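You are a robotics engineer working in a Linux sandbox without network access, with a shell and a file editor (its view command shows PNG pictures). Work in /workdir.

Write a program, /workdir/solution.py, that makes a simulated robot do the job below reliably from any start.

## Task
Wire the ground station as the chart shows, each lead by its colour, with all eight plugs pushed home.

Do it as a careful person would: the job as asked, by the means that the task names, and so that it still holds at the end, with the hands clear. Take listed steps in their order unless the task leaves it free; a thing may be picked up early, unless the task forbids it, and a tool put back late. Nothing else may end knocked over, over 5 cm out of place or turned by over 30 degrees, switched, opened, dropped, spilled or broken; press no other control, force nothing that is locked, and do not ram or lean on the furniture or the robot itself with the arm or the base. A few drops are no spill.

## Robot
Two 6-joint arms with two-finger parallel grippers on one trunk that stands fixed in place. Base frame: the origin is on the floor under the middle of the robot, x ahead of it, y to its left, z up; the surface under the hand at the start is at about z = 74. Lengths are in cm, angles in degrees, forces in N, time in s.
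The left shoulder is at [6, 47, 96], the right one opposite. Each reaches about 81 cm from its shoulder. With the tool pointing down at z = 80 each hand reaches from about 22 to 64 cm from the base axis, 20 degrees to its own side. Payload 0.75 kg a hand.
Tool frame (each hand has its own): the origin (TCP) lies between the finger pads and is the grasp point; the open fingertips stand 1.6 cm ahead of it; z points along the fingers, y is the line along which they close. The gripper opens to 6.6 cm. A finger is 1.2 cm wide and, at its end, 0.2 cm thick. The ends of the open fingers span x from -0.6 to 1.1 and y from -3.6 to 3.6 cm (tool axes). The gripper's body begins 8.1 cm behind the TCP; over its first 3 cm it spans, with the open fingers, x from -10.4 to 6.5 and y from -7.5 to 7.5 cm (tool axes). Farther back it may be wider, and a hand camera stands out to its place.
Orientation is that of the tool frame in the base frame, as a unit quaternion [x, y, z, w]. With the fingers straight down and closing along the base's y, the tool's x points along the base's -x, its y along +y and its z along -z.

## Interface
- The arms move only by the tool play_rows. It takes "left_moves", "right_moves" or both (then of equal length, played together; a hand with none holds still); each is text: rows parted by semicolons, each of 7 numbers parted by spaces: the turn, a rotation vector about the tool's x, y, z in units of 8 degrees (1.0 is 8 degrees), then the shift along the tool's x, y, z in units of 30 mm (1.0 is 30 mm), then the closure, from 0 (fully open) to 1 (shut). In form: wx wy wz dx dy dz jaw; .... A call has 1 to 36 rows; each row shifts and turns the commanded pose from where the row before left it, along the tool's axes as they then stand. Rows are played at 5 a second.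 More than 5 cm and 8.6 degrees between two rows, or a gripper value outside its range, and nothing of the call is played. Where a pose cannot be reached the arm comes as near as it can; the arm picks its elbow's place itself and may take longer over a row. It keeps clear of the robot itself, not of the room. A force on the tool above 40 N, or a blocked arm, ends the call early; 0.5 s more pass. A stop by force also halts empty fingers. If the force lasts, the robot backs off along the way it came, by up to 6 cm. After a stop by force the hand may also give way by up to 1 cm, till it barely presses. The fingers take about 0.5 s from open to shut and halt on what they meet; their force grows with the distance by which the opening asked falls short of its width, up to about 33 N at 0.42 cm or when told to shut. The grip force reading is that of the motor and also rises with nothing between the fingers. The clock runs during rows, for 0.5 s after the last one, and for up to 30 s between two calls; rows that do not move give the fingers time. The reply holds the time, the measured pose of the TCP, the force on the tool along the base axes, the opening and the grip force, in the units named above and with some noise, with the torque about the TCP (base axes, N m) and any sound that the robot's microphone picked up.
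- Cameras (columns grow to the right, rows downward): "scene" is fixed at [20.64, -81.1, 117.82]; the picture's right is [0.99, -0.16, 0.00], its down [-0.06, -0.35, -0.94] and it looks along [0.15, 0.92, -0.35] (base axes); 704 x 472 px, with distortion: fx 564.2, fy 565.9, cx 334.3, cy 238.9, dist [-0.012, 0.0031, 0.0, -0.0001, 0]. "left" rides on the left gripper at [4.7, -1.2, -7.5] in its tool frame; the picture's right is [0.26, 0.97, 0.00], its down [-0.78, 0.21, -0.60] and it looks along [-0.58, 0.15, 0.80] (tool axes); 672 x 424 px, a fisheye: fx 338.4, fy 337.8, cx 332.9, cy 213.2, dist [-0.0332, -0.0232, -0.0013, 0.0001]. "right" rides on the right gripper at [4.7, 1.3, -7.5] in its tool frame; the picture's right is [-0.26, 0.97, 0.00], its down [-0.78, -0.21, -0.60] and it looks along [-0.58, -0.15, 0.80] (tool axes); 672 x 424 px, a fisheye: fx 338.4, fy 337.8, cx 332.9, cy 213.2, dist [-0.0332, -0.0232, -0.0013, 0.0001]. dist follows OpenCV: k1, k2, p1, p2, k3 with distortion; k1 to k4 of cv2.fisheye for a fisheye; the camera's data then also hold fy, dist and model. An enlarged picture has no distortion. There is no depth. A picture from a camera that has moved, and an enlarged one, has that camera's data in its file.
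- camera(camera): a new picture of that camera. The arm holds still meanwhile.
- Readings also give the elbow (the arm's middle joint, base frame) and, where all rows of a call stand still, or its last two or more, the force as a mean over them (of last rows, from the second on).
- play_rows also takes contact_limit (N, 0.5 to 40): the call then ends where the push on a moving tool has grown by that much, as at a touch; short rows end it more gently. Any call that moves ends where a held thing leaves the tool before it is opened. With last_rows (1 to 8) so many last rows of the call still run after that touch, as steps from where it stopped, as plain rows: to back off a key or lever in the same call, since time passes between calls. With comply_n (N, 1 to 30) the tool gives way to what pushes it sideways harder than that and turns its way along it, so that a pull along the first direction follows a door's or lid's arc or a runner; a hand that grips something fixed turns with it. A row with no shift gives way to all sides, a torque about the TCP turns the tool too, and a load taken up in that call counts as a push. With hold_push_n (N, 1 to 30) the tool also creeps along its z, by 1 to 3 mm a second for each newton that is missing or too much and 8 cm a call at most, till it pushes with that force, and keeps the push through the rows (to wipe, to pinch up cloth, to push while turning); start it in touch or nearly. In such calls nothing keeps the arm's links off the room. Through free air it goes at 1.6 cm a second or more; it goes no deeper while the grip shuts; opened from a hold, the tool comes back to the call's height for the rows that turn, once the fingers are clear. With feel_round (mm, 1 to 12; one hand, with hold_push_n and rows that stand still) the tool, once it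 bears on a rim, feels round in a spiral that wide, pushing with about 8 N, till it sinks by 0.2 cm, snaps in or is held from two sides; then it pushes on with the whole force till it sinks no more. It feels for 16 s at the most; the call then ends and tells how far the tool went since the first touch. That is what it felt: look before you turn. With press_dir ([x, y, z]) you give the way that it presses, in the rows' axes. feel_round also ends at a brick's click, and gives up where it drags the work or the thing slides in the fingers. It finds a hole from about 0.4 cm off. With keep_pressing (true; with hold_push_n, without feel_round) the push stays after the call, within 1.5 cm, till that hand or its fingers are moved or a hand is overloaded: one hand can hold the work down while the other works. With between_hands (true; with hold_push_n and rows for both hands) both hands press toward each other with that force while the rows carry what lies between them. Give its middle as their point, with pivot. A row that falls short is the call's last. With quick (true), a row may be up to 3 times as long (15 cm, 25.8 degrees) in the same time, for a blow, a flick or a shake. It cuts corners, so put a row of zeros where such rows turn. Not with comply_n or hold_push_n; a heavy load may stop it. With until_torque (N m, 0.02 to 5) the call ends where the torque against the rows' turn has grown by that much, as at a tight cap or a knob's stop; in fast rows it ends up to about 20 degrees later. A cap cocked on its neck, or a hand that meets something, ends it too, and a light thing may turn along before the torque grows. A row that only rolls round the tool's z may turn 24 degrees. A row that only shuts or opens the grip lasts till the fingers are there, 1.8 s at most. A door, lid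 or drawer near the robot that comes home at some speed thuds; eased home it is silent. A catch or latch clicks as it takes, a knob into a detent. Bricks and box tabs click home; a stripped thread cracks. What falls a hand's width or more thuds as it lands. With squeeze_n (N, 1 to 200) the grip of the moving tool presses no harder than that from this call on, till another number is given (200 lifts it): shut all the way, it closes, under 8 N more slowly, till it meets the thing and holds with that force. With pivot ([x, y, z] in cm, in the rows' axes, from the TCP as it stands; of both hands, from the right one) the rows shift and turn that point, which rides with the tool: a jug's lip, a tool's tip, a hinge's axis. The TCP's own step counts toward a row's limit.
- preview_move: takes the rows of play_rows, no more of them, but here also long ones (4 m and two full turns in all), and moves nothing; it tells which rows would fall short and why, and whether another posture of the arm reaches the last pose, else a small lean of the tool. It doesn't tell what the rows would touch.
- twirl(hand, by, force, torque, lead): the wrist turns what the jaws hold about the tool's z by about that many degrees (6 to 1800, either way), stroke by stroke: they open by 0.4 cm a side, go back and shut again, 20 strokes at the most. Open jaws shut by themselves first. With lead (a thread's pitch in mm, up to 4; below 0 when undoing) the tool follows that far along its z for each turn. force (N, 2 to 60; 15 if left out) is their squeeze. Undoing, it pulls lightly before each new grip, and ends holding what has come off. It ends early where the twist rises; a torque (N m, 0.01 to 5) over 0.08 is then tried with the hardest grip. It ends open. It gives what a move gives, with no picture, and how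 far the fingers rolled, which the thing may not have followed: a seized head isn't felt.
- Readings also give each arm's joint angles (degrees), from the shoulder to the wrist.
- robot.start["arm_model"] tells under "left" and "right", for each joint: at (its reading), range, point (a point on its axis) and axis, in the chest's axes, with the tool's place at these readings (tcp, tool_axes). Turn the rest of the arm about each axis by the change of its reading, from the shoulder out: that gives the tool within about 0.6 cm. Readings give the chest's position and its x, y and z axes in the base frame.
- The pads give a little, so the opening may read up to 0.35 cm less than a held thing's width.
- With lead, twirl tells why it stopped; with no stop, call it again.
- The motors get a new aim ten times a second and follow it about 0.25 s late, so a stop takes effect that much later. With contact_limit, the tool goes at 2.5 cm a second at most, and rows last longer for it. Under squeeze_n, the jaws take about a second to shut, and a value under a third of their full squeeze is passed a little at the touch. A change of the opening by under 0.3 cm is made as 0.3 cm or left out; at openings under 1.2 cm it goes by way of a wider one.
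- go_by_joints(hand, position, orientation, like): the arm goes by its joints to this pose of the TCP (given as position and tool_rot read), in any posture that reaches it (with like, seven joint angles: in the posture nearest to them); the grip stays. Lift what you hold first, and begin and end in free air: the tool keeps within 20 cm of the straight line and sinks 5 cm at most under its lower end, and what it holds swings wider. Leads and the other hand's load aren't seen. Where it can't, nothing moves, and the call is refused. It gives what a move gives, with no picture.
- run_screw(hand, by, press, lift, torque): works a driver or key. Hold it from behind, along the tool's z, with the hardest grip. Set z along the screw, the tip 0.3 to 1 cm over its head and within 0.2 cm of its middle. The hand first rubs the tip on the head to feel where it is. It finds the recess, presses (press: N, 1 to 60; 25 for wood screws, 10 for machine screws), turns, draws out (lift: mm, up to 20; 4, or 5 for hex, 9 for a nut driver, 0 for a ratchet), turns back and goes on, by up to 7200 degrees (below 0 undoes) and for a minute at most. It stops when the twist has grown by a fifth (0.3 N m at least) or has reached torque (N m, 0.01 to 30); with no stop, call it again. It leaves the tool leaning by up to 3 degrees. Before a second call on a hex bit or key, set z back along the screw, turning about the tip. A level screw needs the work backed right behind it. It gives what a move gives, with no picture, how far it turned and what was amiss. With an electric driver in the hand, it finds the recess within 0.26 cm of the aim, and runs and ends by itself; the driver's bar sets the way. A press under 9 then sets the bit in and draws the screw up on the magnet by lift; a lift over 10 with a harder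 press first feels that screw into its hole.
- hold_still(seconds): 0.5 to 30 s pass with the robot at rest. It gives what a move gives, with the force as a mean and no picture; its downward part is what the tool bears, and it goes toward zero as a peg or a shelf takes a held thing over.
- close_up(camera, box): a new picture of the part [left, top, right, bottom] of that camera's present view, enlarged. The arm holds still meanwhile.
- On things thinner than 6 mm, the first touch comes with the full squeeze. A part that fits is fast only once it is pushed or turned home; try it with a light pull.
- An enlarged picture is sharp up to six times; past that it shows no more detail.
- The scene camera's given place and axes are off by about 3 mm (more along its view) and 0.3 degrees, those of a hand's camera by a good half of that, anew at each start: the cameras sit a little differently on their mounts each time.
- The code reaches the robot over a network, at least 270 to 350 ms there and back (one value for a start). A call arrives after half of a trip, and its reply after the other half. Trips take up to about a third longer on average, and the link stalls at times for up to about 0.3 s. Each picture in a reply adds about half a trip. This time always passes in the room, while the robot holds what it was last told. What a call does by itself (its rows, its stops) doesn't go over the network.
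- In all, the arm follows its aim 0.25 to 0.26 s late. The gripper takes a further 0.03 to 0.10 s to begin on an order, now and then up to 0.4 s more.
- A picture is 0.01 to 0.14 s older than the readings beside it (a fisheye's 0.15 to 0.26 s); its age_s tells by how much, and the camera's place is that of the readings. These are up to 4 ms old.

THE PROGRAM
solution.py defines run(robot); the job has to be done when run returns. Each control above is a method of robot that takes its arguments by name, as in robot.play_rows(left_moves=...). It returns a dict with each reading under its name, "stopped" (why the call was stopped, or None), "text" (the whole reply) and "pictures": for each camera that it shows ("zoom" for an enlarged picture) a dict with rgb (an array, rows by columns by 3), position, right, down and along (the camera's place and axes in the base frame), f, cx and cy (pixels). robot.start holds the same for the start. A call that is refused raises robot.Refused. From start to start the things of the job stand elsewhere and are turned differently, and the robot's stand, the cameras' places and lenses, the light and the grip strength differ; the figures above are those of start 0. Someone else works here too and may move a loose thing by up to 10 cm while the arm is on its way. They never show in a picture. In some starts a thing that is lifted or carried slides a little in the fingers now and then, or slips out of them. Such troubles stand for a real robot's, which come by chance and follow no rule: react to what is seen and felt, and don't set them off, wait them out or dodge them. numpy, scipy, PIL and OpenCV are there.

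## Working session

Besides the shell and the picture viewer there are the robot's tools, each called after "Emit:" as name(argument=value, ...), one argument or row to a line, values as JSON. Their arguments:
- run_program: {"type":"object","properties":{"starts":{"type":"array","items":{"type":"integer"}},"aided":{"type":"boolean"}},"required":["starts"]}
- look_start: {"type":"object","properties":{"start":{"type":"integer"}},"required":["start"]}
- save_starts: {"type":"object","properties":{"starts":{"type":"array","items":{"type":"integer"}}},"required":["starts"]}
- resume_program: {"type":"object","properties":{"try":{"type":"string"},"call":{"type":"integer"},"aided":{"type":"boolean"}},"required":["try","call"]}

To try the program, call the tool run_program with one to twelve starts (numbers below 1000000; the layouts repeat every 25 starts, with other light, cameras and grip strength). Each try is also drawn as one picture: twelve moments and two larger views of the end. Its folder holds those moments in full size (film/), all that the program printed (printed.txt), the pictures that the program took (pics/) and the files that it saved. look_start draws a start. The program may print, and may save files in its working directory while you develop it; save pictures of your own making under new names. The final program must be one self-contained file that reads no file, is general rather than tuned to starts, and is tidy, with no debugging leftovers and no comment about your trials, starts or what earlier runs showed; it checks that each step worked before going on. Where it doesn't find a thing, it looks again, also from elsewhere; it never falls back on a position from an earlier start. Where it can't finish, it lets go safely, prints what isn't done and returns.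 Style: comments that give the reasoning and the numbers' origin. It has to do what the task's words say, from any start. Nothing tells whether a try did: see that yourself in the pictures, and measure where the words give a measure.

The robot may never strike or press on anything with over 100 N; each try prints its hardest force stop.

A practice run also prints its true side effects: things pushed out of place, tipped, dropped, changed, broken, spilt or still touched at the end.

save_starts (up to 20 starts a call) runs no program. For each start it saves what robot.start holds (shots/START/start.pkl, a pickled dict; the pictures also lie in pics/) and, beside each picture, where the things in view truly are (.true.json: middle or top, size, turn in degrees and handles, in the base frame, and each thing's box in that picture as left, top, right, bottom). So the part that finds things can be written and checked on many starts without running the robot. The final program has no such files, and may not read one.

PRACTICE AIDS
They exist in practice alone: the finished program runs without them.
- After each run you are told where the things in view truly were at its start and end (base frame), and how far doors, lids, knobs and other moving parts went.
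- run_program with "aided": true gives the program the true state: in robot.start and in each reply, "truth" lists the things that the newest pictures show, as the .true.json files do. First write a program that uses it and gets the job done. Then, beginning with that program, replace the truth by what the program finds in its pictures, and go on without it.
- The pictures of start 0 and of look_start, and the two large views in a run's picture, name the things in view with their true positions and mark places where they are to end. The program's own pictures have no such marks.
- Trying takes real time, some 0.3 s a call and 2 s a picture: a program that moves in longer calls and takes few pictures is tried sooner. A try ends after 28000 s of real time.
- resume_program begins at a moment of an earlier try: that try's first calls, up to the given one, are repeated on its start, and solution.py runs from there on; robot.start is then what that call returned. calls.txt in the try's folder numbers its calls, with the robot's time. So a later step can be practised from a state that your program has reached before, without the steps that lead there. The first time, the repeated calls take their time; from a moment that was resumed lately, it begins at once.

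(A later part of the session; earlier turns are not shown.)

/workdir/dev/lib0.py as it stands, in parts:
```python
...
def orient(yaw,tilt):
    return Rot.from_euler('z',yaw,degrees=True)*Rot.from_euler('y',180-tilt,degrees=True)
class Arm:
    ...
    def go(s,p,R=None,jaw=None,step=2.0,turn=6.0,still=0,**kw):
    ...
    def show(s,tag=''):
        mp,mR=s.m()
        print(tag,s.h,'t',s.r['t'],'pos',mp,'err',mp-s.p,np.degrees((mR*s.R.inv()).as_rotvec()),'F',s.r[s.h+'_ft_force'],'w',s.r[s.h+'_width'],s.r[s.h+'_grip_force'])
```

```bash
cd /workdir; head -42 runs/004_start0/printed.txt; python3 -c "
import cv2,numpy as np,pickle
L=pickle.load(open('runs/004_start0/log.pkl','rb'))
for p in L: print(p['tag'],p['rgb'].shape,p['f'],p['cx'],p['cy'])
S=[p['rgb'][::-1,::-1,::-1] for p in L if p['tag']=='shut']
a=np.zeros((672,672,3),np.uint8);a[:424]=S[0]
cv2.imwrite('pics/a.png',np.hstack([a,S[1]]))
S=[cv2.resize(p['rgb'][::-1,::-1,::-1],(336,336)) for p in L if p['tag']=='sweep']
S+=[S[0]*0]
cv2.imwrite('pics/b.png',np.vstack([np.hstack(S[i:i+5]) for i in (0,5,10)]))
"
```

```text
 right t 7.3 pos [ 41.16 -25.52  81.39] err [0.16 0.48 0.39] [ 0.61 -0.55  0.42] F [0.6, 0.1, 3.6] w 6.59 0.1
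 right t 10.1 pos [ 42.97 -21.29  82.74] err [-0.03 -0.29  0.24] [ 0.37  0.08 -0.63] F [-5.6, -4.5, 1.7] w 6.59 0.0
 right t 12.8 pos [ 41.06 -16.39  83.78] err [ 0.06 -0.39 -0.22] [-0.15  0.31 -0.4 ] F [-2.0, -3.0, -2.4] w 6.59 0.1
 right t 15.8 pos [ 43.13 -11.21  81.26] err [ 0.13 -0.21  0.26] [ 0.03 -0.05  0.02] F [-5.0, -7.4, 1.6] w 6.59 0.1
 right t 18.5 pos [41.16 -6.2  82.67] err [ 0.16 -0.2   0.17] [-0.16 -0.05 -0.41] F [-4.5, -8.8, 1.7] w 6.59 0.1
 right t 21.2 pos [43.02 -1.1  84.06] err [ 0.02 -0.1   0.06] [-0.03  0.07 -0.25] F [-5.9, -10.1, 0.9] w 6.59 0.1
 right t 24.2 pos [41.25  3.86 81.11] err [ 0.25 -0.14  0.11] [-0.42 -0.03  0.38] F [-5.9, -15.0, 1.6] w 6.59 0.1
 right t 29.0 pos [ 44.92 -19.71  79.57] err [-0.08  0.29 -0.43] [-0.24  0.48  0.24] F [5.8, 6.1, -5.7] w 6.59 0.1
step right t 31.0 pos [ 44.92 -19.71  79.59] err [-0.08  0.19 -0.41] [-0.13  0.48  0.26] F [5.3, 4.9, -3.2] w 6.59 0.1
step right t 32.4 pos [ 44.92 -19.71  79.6 ] err [-0.08  0.09 -0.4 ] [-0.13  0.48  0.26] F [2.2, 2.2, -3.6] w 6.59 0.1
step right t 33.9 pos [ 44.91 -19.76  79.6 ] err [-0.09 -0.06 -0.4 ] [-0.24  0.48  0.24] F [-0.5, -1.5, -2.2] w 6.59 0.0
step right t 35.3 pos [ 44.91 -19.76  79.62] err [-0.09 -0.16 -0.38] [-0.33  0.59  0.1 ] F [-1.2, -3.2, -2.3] w 6.59 0.1
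step right t 36.7 pos [ 44.94 -19.74  79.62] err [-0.06 -0.24 -0.38] [-0.33  0.48  0.1 ] F [-2.0, -1.9, -2.0] w 6.59 0.0
step right t 38.2 pos [ 44.94 -19.7   79.64] err [-0.06 -0.3  -0.36] [-0.33  0.48  0.1 ] F [-2.7, -4.0, -0.2] w 6.59 0.1
step right t 39.6 pos [ 44.95 -19.67  79.67] err [-0.05 -0.17 -0.33] [-0.22  0.48  0.12] F [-2.5, -3.1, -0.4] w 6.59 0.0
step right t 41.1 pos [ 44.96 -19.64  79.69] err [-0.04 -0.04 -0.31] [-0.21  0.37  0.12] F [-0.3, -0.8, -1.9] w 6.59 0.1
step right t 42.5 pos [ 44.96 -19.64  79.71] err [-0.04  0.06 -0.29] [-0.1   0.37  0.15] F [-0.5, -0.5, -1.3] w 6.59 0.1
step right t 44.0 pos [ 44.98 -19.62  79.73] err [-0.02  0.18 -0.27] [-0.1   0.26  0.15] F [0.9, 1.5, -0.9] w 6.59 0.2
step right t 45.5 pos [ 44.99 -19.59  79.74] err [-0.01  0.31 -0.26] [0.1  0.38 0.31] F [2.9, 4.3, -2.1] w 6.59 0.0
step right t 46.9 pos [ 44.95 -19.62  79.7 ] err [-0.05  0.38 -0.3 ] [0.1  0.38 0.31] F [4.3, 4.3, -2.6] w 6.59 0.2
step right t 48.3 pos [ 44.92 -19.65  79.68] err [-0.08  0.45 -0.32] [-0.01  0.38  0.28] F [3.3, 4.7, -2.2] w 6.59 0.0
step right t 49.8 pos [ 44.89 -19.83  79.56] err [-0.11  0.37 -0.44] [-0.01  0.38  0.28] F [4.9, 5.4, -3.3] w 6.59 0.1
step right t 51.2 pos [ 44.92 -20.02  79.49] err [-0.08  0.28 -0.51] [-0.11  0.49  0.15] F [5.7, 6.0, -4.9] w 6.59 0.1
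step right t 52.7 pos [ 44.84 -20.1   79.44] err [-0.16  0.3  -0.56] [-0.13  0.48  0.26] F [5.6, 5.7, -4.4] w 6.59 0.1
step right t 54.1 pos [ 44.84 -20.12  79.45] err [-0.16  0.18 -0.55] [-0.13  0.48  0.26] F [4.3, 4.2, -5.3] w 6.59 0.0
step right t 55.5 pos [ 44.83 -20.15  79.46] err [-0.17  0.05 -0.54] [-0.25  0.59  0.24] F [3.8, 2.4, -3.9] w 6.59 0.0
step right t 57.0 pos [ 44.8  -20.2   79.47] err [-0.2  -0.1  -0.53] [-0.36  0.72  0.21] F [-0.8, -0.7, -2.9] w 6.59 0.0
step right t 58.5 pos [ 44.83 -20.18  79.52] err [-0.17 -0.18 -0.48] [-0.34  0.72  0.1 ] F [-1.7, -0.8, -3.1] w 6.59 0.1
step right t 59.9 pos [ 44.82 -20.17  79.54] err [-0.18 -0.17 -0.56] [-0.29  0.73 -0.13] F [-1.9, -1.3, -3.3] w 6.59 0.0
step right t 61.3 pos [ 44.83 -20.16  79.57] err [-0.17 -0.16 -0.63] [-0.3   0.84 -0.13] F [-2.1, -1.7, -2.9] w 6.59 0.1
step right t 62.8 pos [ 44.84 -20.19  79.6 ] err [-0.16 -0.19 -0.7 ] [-0.38  0.83 -0.26] F [1.2, -0.6, -4.2] w 6.59 0.0
step right t 64.2 pos [ 44.86 -20.17  79.63] err [-0.14 -0.17 -0.77] [-0.38  0.83 -0.26] F [0.1, 1.2, -5.0] w 6.59 0.1
step right t 65.7 pos [ 44.85 -20.13  79.76] err [-0.15 -0.13 -0.74] [-0.3   0.84 -0.13] F [2.2, 2.7, -5.7] w 6.59 0.0
step right t 67.1 pos [ 44.8  -20.18  79.77] err [-0.2  -0.18 -0.83] [-0.49  0.83 -0.29] F [-0.1, 0.7, -5.8] w 6.59 0.1
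step right t 68.6 pos [ 44.82 -20.15  79.8 ] err [-0.18 -0.15 -0.7 ] [-0.38  0.83 -0.26] F [2.8, 1.9, -4.1] w 6.59 0.1
step right t 70.0 pos [ 44.87 -20.08  79.81] err [-0.13 -0.08 -0.59] [-0.29  0.73 -0.13] F [4.5, 3.0, -3.9] w 6.59 0.1
step right t 71.5 pos [ 44.92 -20.05  79.84] err [-0.08 -0.05 -0.46] [-0.22  0.59  0.13] F [2.0, 0.6, -2.3] w 6.59 0.1
step right t 72.9 pos [ 44.94 -20.01  79.9 ] err [-0.06 -0.01 -0.3 ] [-0.24  0.37  0.23] F [3.4, 2.2, -1.9] w 6.59 0.1
step right t 74.3 pos [ 44.99 -19.98  79.93] err [-0.01  0.02 -0.17] [-0.09  0.15  0.15] F [2.3, 0.8, -1.1] w 6.59 0.0
step right t 75.8 pos [ 44.99 -19.97  79.93] err [-0.01  0.03 -0.07] [-0.09  0.15  0.15] F [1.3, 1.4, -0.4] w 6.59 0.0
step right t 77.2 pos [ 45.04 -19.93  79.94] err [0.04 0.07 0.04] [0.02 0.13 0.18] F [0.2, -0.1, 1.5] w 6.59 0.0
step right t 78.7 pos [ 45.04 -19.92  79.94] err [0.04 0.08 0.14] [0.02 0.13 0.18] F [0.5, -0.6, 0.5] w 6.59 0.0
sweep (672, 672, 3) 763.1 314.8 374.3
sweep (672, 672, 3) 763.1 314.8 374.3
sweep (672, 672, 3) 763.1 314.8 374.3
sweep (672, 672, 3) 763.1 314.8 374.3
sweep (672, 672, 3) 763.1 314.8 374.3
sweep (672, 672, 3) 763.1 314.8 374.3
sweep (672, 672, 3) 763.1 314.8 374.3
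sweep (672, 672, 3) 763.1 314.8 374.3
shut (424, 672, 3) 338.4 332.9 213.2
shut (672, 672, 3) 1249.3 326.9 451.3
sweep (672, 672, 3) 763.5 344.4 374.2
sweep (672, 672, 3) 763.5 344.4 374.2
sweep (672, 672, 3) 763.5 344.4 374.2
sweep (672, 672, 3) 763.5 344.4 374.2
sweep (672, 672, 3) 763.5 344.4 374.2
sweep (672, 672, 3) 763.5 344.4 374.2
```

View /workdir/pics/a.png

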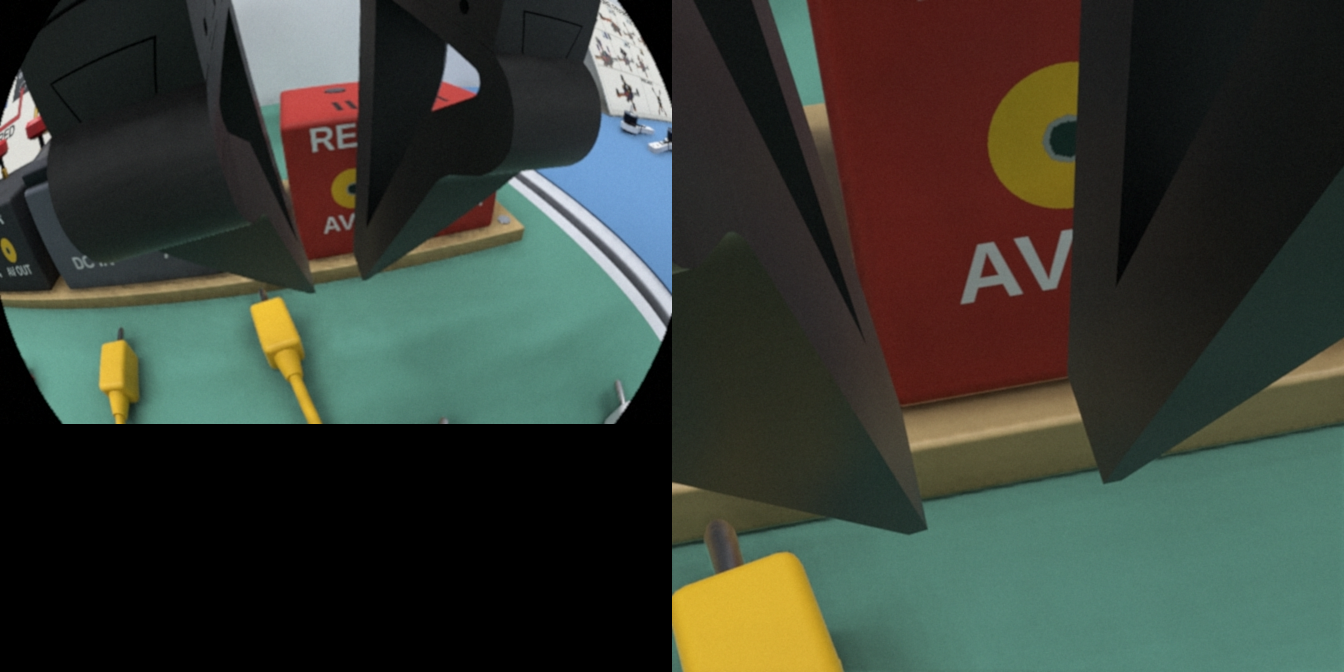

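View /workdir/pics/b.png

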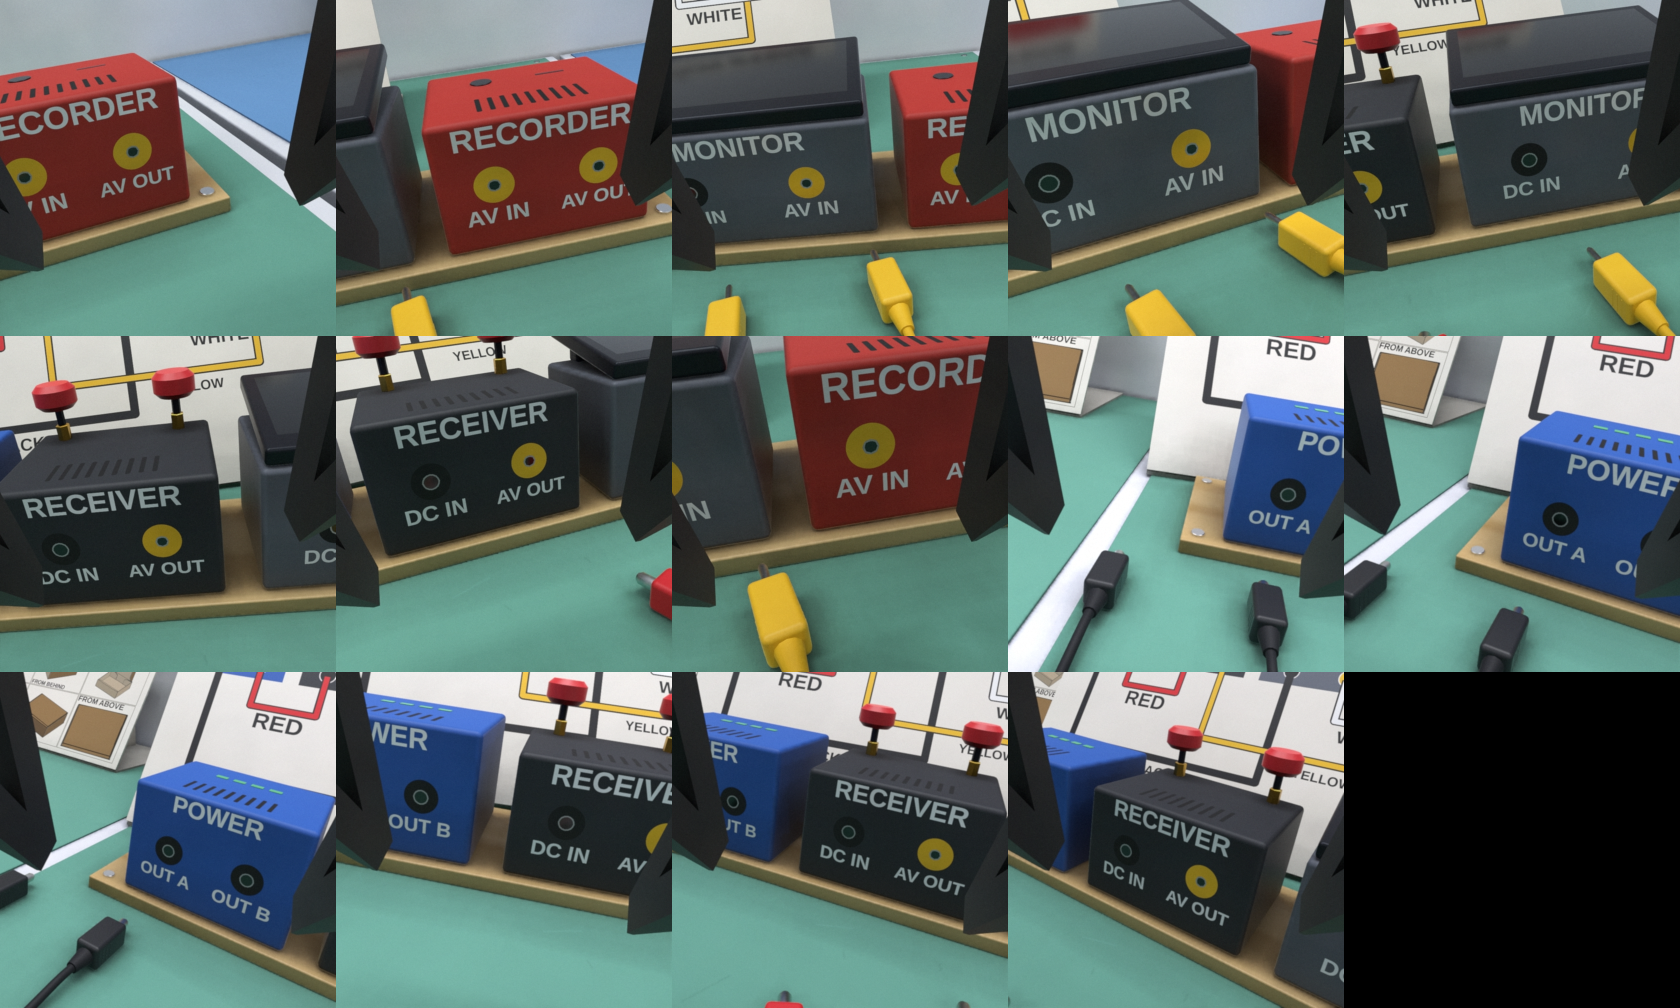

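```bash
cd /workdir; cat > dev/sfm.py <<'E'
import cv2,numpy as np,pickle
from scipy.spatial.transform import Rotation as Rot
from scipy.optimize import least_squares
np.set_printoptions(precision=3,suppress=True,linewidth=200)
L=[p for p in pickle.load(open('runs/004_start0/log.pkl','rb')) if p['tag']=='sweep']
L+=[r['pictures']['zoom'] for r in pickle.load(open('runs/003_start0/log.pkl','rb')) if 'zoom' in r['pictures']]
# yellow rings & initial station guess
for i,p in enumerate(L):
    p['R']=np.array([p['right'],p['down'],p['along']]).T
    hsv=cv2.cvtColor(p['rgb'],cv2.COLOR_RGB2HSV)
sift=cv2.SIFT_create(contrastThreshold=0.02)
# rectify on approximate plane x=X0+(y)*slope
yaw=np.radians(5);O=np.array([53.5,0,78.])
n=np.array([np.cos(yaw),np.sin(yaw),0]);u=np.array([np.sin(yaw),-np.cos(yaw),0]);v=np.array([0,0,1.])
S=30
def Hof(p,R,t):
    K=np.array([[p['f'],0,p['cx']],[0,p['f'],p['cy']],[0,0,1]])
    A=np.stack([u/S,-v/S,O-30*u+7*v-t],1)
    return K@R.T@A
F=[]
for i,p in enumerate(L):
    H=Hof(p,p['R'],p['position'])
    im=cv2.warpPerspective(p['rgb'],H,(60*S,14*S),flags=cv2.INTER_LINEAR|cv2.WARP_INVERSE_MAP)
    p['o']=im
    k,d=sift.detectAndCompute(cv2.cvtColor(im,cv2.COLOR_RGB2GRAY),None)
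    q=np.array([a.pt for a in k]); px=cv2.perspectiveTransform(q[None],H)[0]
    F.append((q,px,d))
cv2.imwrite('pics/a.png',np.vstack([p['o'][::2,::2,::-1] for p in L[:14:2]]))
bf=cv2.BFMatcher()
M=[]
for i in range(len(L)):
    for j in range(i):
        m=bf.knnMatch(F[i][2],F[j][2],k=2)
        m=[(a.queryIdx,a.trainIdx) for a,b in m if a.distance<0.8*b.distance and np.linalg.norm(F[i][0][a.queryIdx]-F[j][0][a.trainIdx])<3*S]
        if len(m)<12: continue
        m=np.array(m)
        Hh,inl=cv2.findHomography(F[i][0][m[:,0]],F[j][0][m[:,1]],cv2.RANSAC,0.8)
        if inl is None or inl.sum()<14: continue
        m=m[inl.ravel()>0]
        M.append((i,j,F[i][1][m[:,0]],F[j][1][m[:,1]]))
        print(i,j,len(m),end=' | ')
pickle.dump((L,M),open('dev/sfm.pkl','wb'))
E
python3 dev/sfm.py
```

```text
1 0 72 | 2 1 19 | 3 2 62 | 4 3 49 | 5 4 27 | 6 4 23 | 6 5 117 | 7 0 29 | 7 1 51 | 7 2 21 | 9 8 38 | 10 8 40 | 10 9 69 | 11 5 75 | 11 6 74 | 11 9 22 | 11 10 54 | 12 4 23 | 12 5 119 | 12 6 120 | 12 10 30 | 12 11 107 | 13 4 33 | 13 5 98 | 13 6 89 | 13 11 61 | 13 12 112 | 14 1 37 | 14 2 59 | 14 3 65 | 14 4 32 | 14 7 42 | 15 1 29 | 15 2 90 | 15 3 71 | 15 4 28 | 15 7 35 | 15 14 51 | 16 3 83 | 16 4 70 | 16 13 22 | 16 14 42 | 16 15 36 | 17 0 77 | 17 1 103 | 17 2 29 | 17 7 57 | 17 14 36 | 17 15 31 | 18 8 28 | 18 9 50 | 18 10 81 | 18 11 44 | 18 12 17 | 19 8 41 | 19 9 62 | 19 10 90 | 19 11 50 | 19 18 63 | 20 5 57 | 20 6 57 | 20 9 18 | 20 10 52 | 20 11 111 | 20 12 74 | 20 13 40 | 20 18 37 | 20 19 43 | 
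```

View /workdir/pics/a.png

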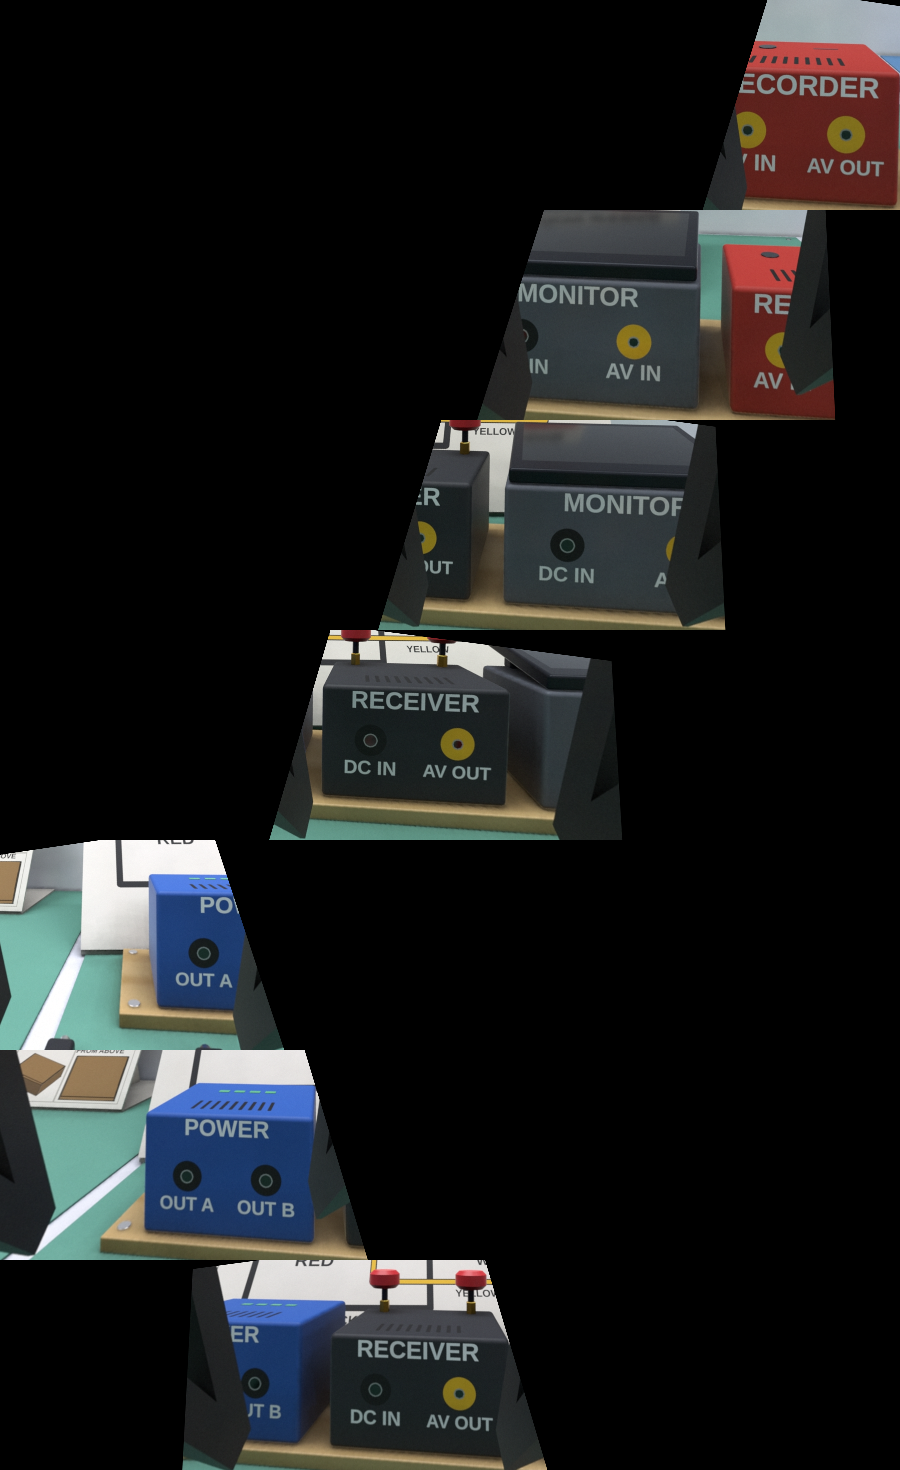

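```bash
cd /workdir; cat > dev/sfm2.py <<'E'
import cv2,numpy as np,pickle
from scipy.spatial.transform import Rotation as Rot
from scipy.optimize import least_squares
np.set_printoptions(precision=3,suppress=True,linewidth=200)
L,M=pickle.load(open('dev/sfm.pkl','rb'))
N=len(L)
def Kof(p): return np.array([[p['f'],0,p['cx']],[0,p['f'],p['cy']],[0,0,1]])
def unpack(x):
    Rs=[Rot.from_rotvec(x[6*i:6*i+3]).as_matrix()@L[i]['R'] for i in range(N)]
    ts=[L[i]['position']+x[6*i+3:6*i+6] for i in range(N)]
    X0,yaw=x[-2:]
    n=np.array([np.cos(yaw),np.sin(yaw),0]);u=np.array([np.sin(yaw),-np.cos(yaw),0]);v=np.array([0,0,1.])
    O=np.array([X0,0,78.])
    Hs=[Kof(L[i])@Rs[i].T@np.stack([u,v,O-ts[i]],1) for i in range(N)]
    return Rs,ts,Hs,O,u,n
def ap(H,q):
    w=q@H[:,:2].T+H[:,2]; return w[:,:2]/w[:,2:]
def res(x):
    Rs,ts,Hs,O,u,n=unpack(x)
    Hi=[np.linalg.inv(H) for H in Hs]
    r=[]
    for i,j,a,b in M:
        r.append((ap(Hs[j]@Hi[i],a)-b).ravel()/0.7)
    y=x[:-2].reshape(N,6)
    r.append((y[:,:3]/np.radians(4)).ravel()); r.append((y[:,3:]/0.8).ravel())
    return np.concatenate(r)
x=np.zeros(6*N+2);x[-2]=51.5;x[-1]=np.radians(5)
s=least_squares(res,x,loss='soft_l1',max_nfev=30,x_scale='jac');x=s.x
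Rs,ts,Hs,O,u,n=unpack(x)
for k,(i,j,a,b) in enumerate(M):
    e=np.linalg.norm(ap(Hs[j]@np.linalg.inv(Hs[i]),a)-b,axis=1); M[k]=(i,j,a[e<1.5],b[e<1.5])
s=least_squares(res,x,loss='soft_l1',max_nfev=30,x_scale='jac');x=s.x
Rs,ts,Hs,O,u,n=unpack(x)
print(np.sqrt(np.mean(s.fun**2)),x[-2],np.degrees(x[-1]))
for i in range(N): print(i,np.degrees(x[6*i:6*i+3]),x[6*i+3:6*i+6])
S=40
A=np.array([[1/S,0,-24],[0,-1/S,5],[0,0,1]])
st=[]
for p,H in zip(L,Hs):
    im=cv2.warpPerspective(p['rgb'].astype(np.float32),H@A,(54*S,11*S),flags=cv2.INTER_LINEAR|cv2.WARP_INVERSE_MAP,borderValue=(np.nan,)*3)
    m=np.ones(p['rgb'].shape[:2],np.float32);m[:,:90]=np.nan;m[:,-110:]=np.nan
    m=cv2.warpPerspective(m,H@A,(54*S,11*S),flags=cv2.INTER_LINEAR|cv2.WARP_INVERSE_MAP,borderValue=(np.nan,)*3)
    st.append(im*m[...,None])
o=np.nan_to_num(np.nanmedian(np.array(st),0)).astype(np.uint8)
cv2.imwrite('pics/ortho.png',o[...,::-1])
cv2.imwrite('pics/a.png',np.vstack([o[:,:1080,::-1],o[:,1080:,::-1]]))
pickle.dump((L,Rs,ts,Hs,O,u,n),open('dev/sfm2.pkl','wb'))
E
time python3 dev/sfm2.py 2>&1 | grep -v Warn
```

```text
0.3076875074396463 49.97105060659269 -0.1821901552614655
0 [-0.504  0.667 -1.668] [ 0.163 -0.095 -0.211]
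1 [-0.393  1.188 -1.459] [ 0.11  -0.082 -0.128]
2 [-0.318  1.314 -1.302] [ 0.133 -0.011 -0.041]
3 [-0.279  1.464 -1.302] [0.039 0.036 0.117]
4 [-0.416  0.693 -0.991] [-0.096  0.081 -0.009]
5 [-0.882  1.755 -0.842] [ 0.465 -0.074  0.213]
6 [-0.963  1.96  -0.825] [ 0.338 -0.218  0.325]
7 [-0.144  1.729 -1.12 ] [ 0.014  0.038 -0.127]
8 [ 0.364 -1.188  0.299] [-0.051 -0.208 -0.015]
9 [ 0.417 -1.654  0.47 ] [-0.047 -0.085 -0.016]
10 [ 0.342 -2.384  0.747] [-0.014  0.016 -0.034]
11 [ 0.328 -1.839  0.717] [-0.223  0.04  -0.05 ]
12 [ 0.198 -2.433  1.202] [-0.183  0.127 -0.043]
13 [ 0.345 -2.797  2.177] [-0.182  0.255 -0.042]
14 [-0.009  2.023 -0.649] [-0.189 -0.033  0.177]
15 [-0.376  1.255 -1.397] [0.084 0.021 0.086]
16 [-0.224  1.602 -1.141] [0.028 0.094 0.23 ]
17 [-0.39   1.12  -1.462] [ 0.086 -0.051 -0.09 ]
18 [ 1.051 -1.88   1.173] [-0.034  0.155 -0.207]
19 [ 0.358 -1.654  0.551] [-0.14  -0.048 -0.044]
20 [ 0.344 -2.044  0.92 ] [-0.241  0.043 -0.063]
real	0m9.614s
user	0m15.013s
sys	0m1.090s
```

View /workdir/pics/a.png

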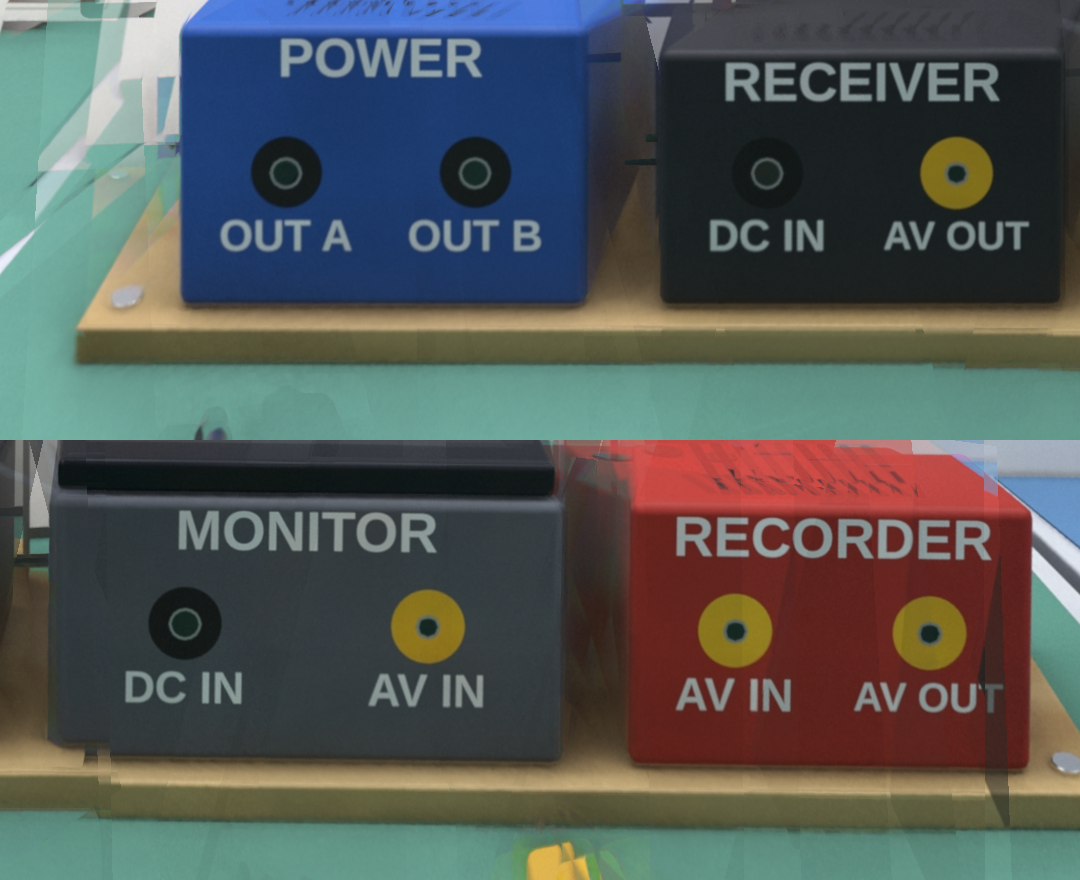

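```bash
cd /workdir; cat > solution.py <<'E'
import sys; sys.path.insert(0,'/workdir/dev')
from lib0 import *
def run(robot):
    log=[]
    def shot(a,box=None,tag=''):
        r=robot.camera(camera=a.h) if box is None else robot.close_up(camera=a.h,box=box)
        p=list(r['pictures'].values())[0]; p['tag']=tag; p['hand']=a.h; p['read']={k:v for k,v in a.r.items() if k not in('pictures','truth')}; p['truth']=r.get('truth')
        log.append(p)
        return r
    R=Arm(robot,'right');L=Arm(robot,'left')
    L.go([32,28,100])
    # far views of the whole station
    for a,y,yaw in[(R,-12,0),(R,-3,0)]:
        a.go([33,y,86],orient(yaw,35),still=4);a.show()
        shot(a,None,'far')
        for x0 in (210,290,370): shot(a,[x0,150,x0+112,262],'far')
    for a,c,yaw,tilt,sock in[(R,[45.2,-11.15],14,20,-19.0),(R,[39.3,-22.35],-17,0,-11.3),(L,[45.5,17.1],0,20,16.8),(L,[40.1,2.8],22,35,12.1)]:
        if a is L and R.p[2]<90: R.go([34,-28,95],orient(0,0),jaw=0)
        Q=orient(yaw,tilt); g=np.array([*c,74.7])-Q.apply([0,0,0.8])
        a.go([a.p[0],a.p[1],max(a.p[2],84)])
        a.go(g+[0,0,5],Q,jaw=0.5,still=4);a.show('hover')
        shot(a,None,'hover');shot(a,[250,70,420,240],'hover')
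        a.go(g-[0,0,0.7],step=0.8,still=4);a.show('down')
        shot(a,[250,70,420,240],'down')
        a.go(a.p,jaw=1,still=6);a.show('shut')
        shot(a,[250,70,420,240],'shut')
        a.go(g+[-2,0,3],step=0.8,still=4);a.show('lift')
        r=shot(a,[250,70,420,240],'lift')
        print([t for t in r['truth'] if 'plug' in t['name'] and t['centre'][2]>75])
        Q2=orient(0,tilt)
        a.go(np.array([50-2.6-1.5,sock,78.0])-Q2.apply([0,0,0.8]),Q2,step=1.5,still=4);a.show('front')
        shot(a,None,'front');r=shot(a,[250,70,420,240],'front')
        print([t for t in r['truth'] if 'plug' in t['name'] and t['centre'][2]>75])
        a.go(g+[0,0,2],Q);a.go(g,step=0.8);a.go(g,jaw=0.5,still=4);a.go(g+[0,0,5])
    pickle.dump(log,open('log.pkl','wb'))
E
```

```text
(no output)
```

Emit:
run_program(
  starts=[0],
  aided=true,
)

```text
start 0: the program ran to its end; ended at 122 s after 80 calls; force stops 0; side effects: none; picture: runs/005_start0/film.png
truly, at the start (base frame, cm): power lead middle [30.9, -4.9, 74.3]; power plug middle [40.1, 2.8, 74.7], turned -68.0 degrees; power plug middle [42.8, -3.8, 74.7], turned -68.0 degrees; power lead middle [34.1, 20.7, 74.3]; power plug middle [45.6, 24.3, 74.7], turned -90.0 degrees; power plug middle [45.5, 17.1, 74.7], turned -90.0 degrees; video lead middle [34.8, -17.4, 74.3]; video plug middle [45.4, -11.1, 74.7], turned -76.0 degrees; video plug middle [47.1, -18.1, 74.7], turned -76.0 degrees; video lead middle [27.2, -22.3, 74.4]; video plug middle [39.5, -22.4, 74.7], turned -107.0 degrees; video plug middle [37.4, -29.3, 74.7], turned -107.0 degrees; propeller carton middle [42.0, 36.0, 74.9], turned -6.0 degrees; wiring chart middle [72.3, 5.7, 87.3], turned -84.0 degrees
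truly, at the end (base frame, cm): power lead middle [30.5, -0.7, 74.3]; power plug middle [40.9, 2.3, 74.7], turned -88.0 degrees; power plug middle [43.0, -3.4, 74.7], turned -98.0 degrees; power lead middle [34.1, 20.3, 74.3]; power plug middle [45.6, 24.3, 74.7], turned -90.0 degrees; power plug middle [45.6, 16.1, 74.7], turned -91.0 degrees; video lead middle [35.0, -17.9, 74.3]; video plug middle [45.6, -11.9, 74.7], turned -77.0 degrees; video plug middle [47.0, -18.1, 74.7], turned -76.0 degrees; video lead middle [28.3, -20.1, 74.4]; video plug middle [39.6, -22.2, 74.7], turned -117.0 degrees; video plug middle [37.5, -29.2, 74.7], turned -125.0 degrees; wiring chart middle [72.3, 5.7, 87.3], turned -84.0 degrees; propeller carton middle [42.0, 36.0, 74.9], turned -6.0 degrees; brown pizza-style box right side middle [41.8, 46.4, 74.1], turned to 0.0 degrees (shut 90.0, open 0.0)
truly, parts that move: brown pizza-style box right front ear turns from 90 (shut) to 0 (open) degrees: -0 at the start, -0 to -0 on the way, -0 at the end; brown pizza-style box right side turns from 90 (shut) to 0 (open) degrees: 0 at the start, 0 to 0 on the way, 0 at the end; brown pizza-style box right back ear turns from 90 (shut) to 0 (open) degrees: 0 at the start, 0 to 0 on the way, 0 at the end
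0.25 -0.43] [-0.14  0.6   0.45] F [7.0, 5.3, -4.1] w 3.28 0.0
down right t 47.8 pos [ 39.59 -21.89  75.74] err [0.29 0.46 0.94] [ 0.65 -0.33  0.09] F [-2.7, -1.7, 12.2] w 3.24 0.0
shut right t 50.7 pos [ 39.6 -21.9  75.5] err [0.3  0.45 0.7 ] [ 0.74 -0.46 -0.02] F [-1.0, 0.0, 9.3] w 1.29 32.8
lift right t 54.1 pos [ 37.53 -22.45  78.18] err [ 0.23 -0.1  -0.32] [ 0.08  0.57 -0.02] F [7.0, 3.9, -4.8] w 1.29 33.3
[{'name': 'video plug', 'centre': [37.4, -22.7, 77.4], 'size': [1.4, 1.4, 4.8], 'yaw': -106.0, 'tilt': 91, 'foot_top_z': [76.7, 78.2]}]
front right t 58.2 pos [ 46.02 -11.43  78.97] err [ 0.12 -0.13  0.17] [-0.11  0.46 -0.57] F [-8.3, -7.6, 1.6] w 1.29 32.9
[{'name': 'video plug', 'centre': [45.9, -11.8, 78.3], 'size': [1.4, 1.4, 4.8], 'yaw': -90.0, 'tilt': 90, 'foot_top_z': [77.6, 79.1]}]
hover left t 74.3 pos [45.3  17.22 80.59] err [0.07 0.12 0.14] [-0.13  0.42  0.09] F [-5.6, 6.2, 3.4] w 3.31 0.1
down left t 78.5 pos [45.52 16.94 75.77] err [ 0.29 -0.16  1.02] [-0.25 -0.28  0.07] F [-5.3, 5.1, 14.4] w 3.24 0.1
shut left t 81.5 pos [45.49 16.52 75.77] err [ 0.26 -0.58  1.02] [-0.88 -0.62 -0.27] F [-5.5, 4.8, 11.2] w 1.29 33.0
lift left t 84.8 pos [43.46 17.18 77.94] err [ 0.23  0.08 -0.51] [0.09 0.55 0.13] F [6.8, -6.0, -5.9] w 1.29 32.7
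[{'name': 'power plug', 'centre': [43.6, 16.8, 76.9], 'size': [1.4, 1.4, 4.4], 'yaw': -90.0, 'tilt': 89, 'foot_top_z': [76.1, 77.6]}]
front left t 87.4 pos [45.53 16.47 79.02] err [-0.1  -0.33  0.27] [-0.43  0.08 -0.19] F [-7.1, 5.1, 1.5] w 1.29 33.0
[{'name': 'power plug', 'centre': [45.7, 16.1, 78.0], 'size': [1.4, 1.4, 4.4], 'yaw': -90.0, 'tilt': 90, 'foot_top_z': [77.3, 78.7]}]
hover left t 99.0 pos [39.79  2.75 80.42] err [0.12 0.12 0.06] [-0.15 -0.02 -0.04] F [-4.7, 12.2, 1.9] w 3.28 0.0
down left t 103.3 pos [39.84  2.62 75.44] err [ 0.17 -0.01  0.78] [ 0.11 -0.19  0.02] F [-8.2, 14.0, 9.5] w 3.35 2.6
shut left t 106.2 pos [39.98  2.56 75.42] err [ 0.31 -0.07  0.76] [ 0.12 -0.44  0.13] F [-6.2, 12.1, 8.0] w 1.29 33.1
lift left t 109.5 pos [38.03  2.79 77.32] err [ 0.36  0.16 -1.04] [0.83 0.29 0.16] F [5.9, -11.7, -5.9] w 1.29 33.3
[{'name': 'power plug', 'centre': [38.5, 2.4, 76.6], 'size': [1.4, 1.4, 4.4], 'yaw': -68.0, 'tilt': 90, 'foot_top_z': [75.9, 77.3]}]
front left t 113.5 pos [45.41 11.96 77.95] err [-0.03 -0.14 -0.71] [0.29 0.67 0.21] F [4.2, -7.4, -6.7] w 1.29 32.8
[{'name': 'power plug', 'centre': [45.8, 11.3, 77.0], 'size': [1.4, 1.4, 4.4], 'yaw': -90.0, 'tilt': 88, 'foot_top_z': [76.2, 77.8]}]
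```

```bash
cd /workdir; head -12 runs/005_start0/printed.txt; cat > dev/view.py <<'E'
import cv2,numpy as np,pickle,sys
def sheet(ims,cols,size,out,labels=None):
    S=[]
    for k,i in enumerate(ims):
        s=size/max(i.shape[:2]); i=cv2.resize(i,None,fx=s,fy=s,interpolation=cv2.INTER_AREA)
        a=np.zeros((size,size,3),np.uint8);a[:i.shape[0],:i.shape[1]]=i[:size,:size]
        if labels: cv2.putText(a,str(labels[k]),(4,16),0,0.5,(0,255,255),1)
        S.append(a)
    while len(S)%cols:S.append(S[0]*0)
    cv2.imwrite(out,np.vstack([np.hstack(S[i:i+cols]) for i in range(0,len(S),cols)]))
def up(p): return np.ascontiguousarray(p['rgb'][::-1,::-1,::-1])
E
python3 -c "
import sys;sys.path.insert(0,'dev')
from view import *
L=pickle.load(open('runs/005_start0/log.pkl','rb'))
P=[p for p in L if p['tag'] in('hover','lift','front') and 'model' not in p]
sheet([up(p) for p in P],3,480,'pics/a.png',[p['tag'] for p in P])
P=[p for p in L if p['tag'] in('far','front') and 'model' in p]
cv2.imwrite('pics/b.png',np.vstack([np.hstack([up(p) for p in P[i:i+2]]) for i in (0,2,4)]))
"
```

```text
 right t 6.5 pos [ 33.35 -11.84  86.6 ] err [0.35 0.16 0.6 ] [ 0.68 -0.17 -0.26] F [1.2, 0.1, 3.2] w 6.59 0.1
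 right t 11.2 pos [33.3  -3.33 86.24] err [ 0.3  -0.33  0.24] [ 0.06 -0.17 -0.58] F [-3.4, -8.3, 1.3] w 6.59 0.0
hover right t 17.6 pos [ 44.79 -11.33  80.65] err [-0.14 -0.11  0.2 ] [ 0.21  0.3  -0.19] F [-6.1, -5.8, 1.5] w 3.31 0.1
down right t 21.8 pos [ 44.96 -11.28  75.86] err [ 0.03 -0.06  1.11] [-0.28  0.13  0.06] F [-13.5, -13.2, 18.4] w 3.2 0.0
shut right t 24.9 pos [ 44.9  -10.71  75.86] err [-0.03  0.51  1.11] [ 0.41 -0.28  0.42] F [-9.7, -7.9, 13.0] w 1.29 33.5
lift right t 28.3 pos [ 43.07 -11.45  77.79] err [ 0.14 -0.23 -0.66] [-0.78  0.52 -0.01] F [5.8, 5.6, -4.9] w 1.29 32.8
[{'name': 'video plug', 'centre': [43.7, -12.0, 76.6], 'size': [1.4, 1.4, 4.8], 'yaw': -77.0, 'tilt': 89, 'foot_top_z': [75.9, 77.4]}]
front right t 31.6 pos [ 45.4  -18.82  78.1 ] err [-0.23  0.18 -0.65] [-0.53  0.89  0.37] F [6.2, 6.3, -4.8] w 1.29 33.3
[{'name': 'video plug', 'centre': [45.9, -19.5, 76.9], 'size': [1.4, 1.4, 4.8], 'yaw': -91.0, 'tilt': 89, 'foot_top_z': [76.1, 77.7]}]
hover right t 43.5 pos [ 39.25 -22.1   80.07] err [-0.05  0.25 -0.43] [-0.14  0.6   0.45] F [7.0, 5.3, -4.1] w 3.28 0.0
down right t 47.8 pos [ 39.59 -21.89  75.74] err [0.29 0.46 0.94] [ 0.65 -0.33  0.09] F [-2.7, -1.7, 12.2] w 3.24 0.0
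shut right t 50.7 pos [ 39.6 -21.9  75.5] err [0.3  0.45 0.7 ] [ 0.74 -0.46 -0.02] F [-1.0, 0.0, 9.3] w 1.29 32.8
```

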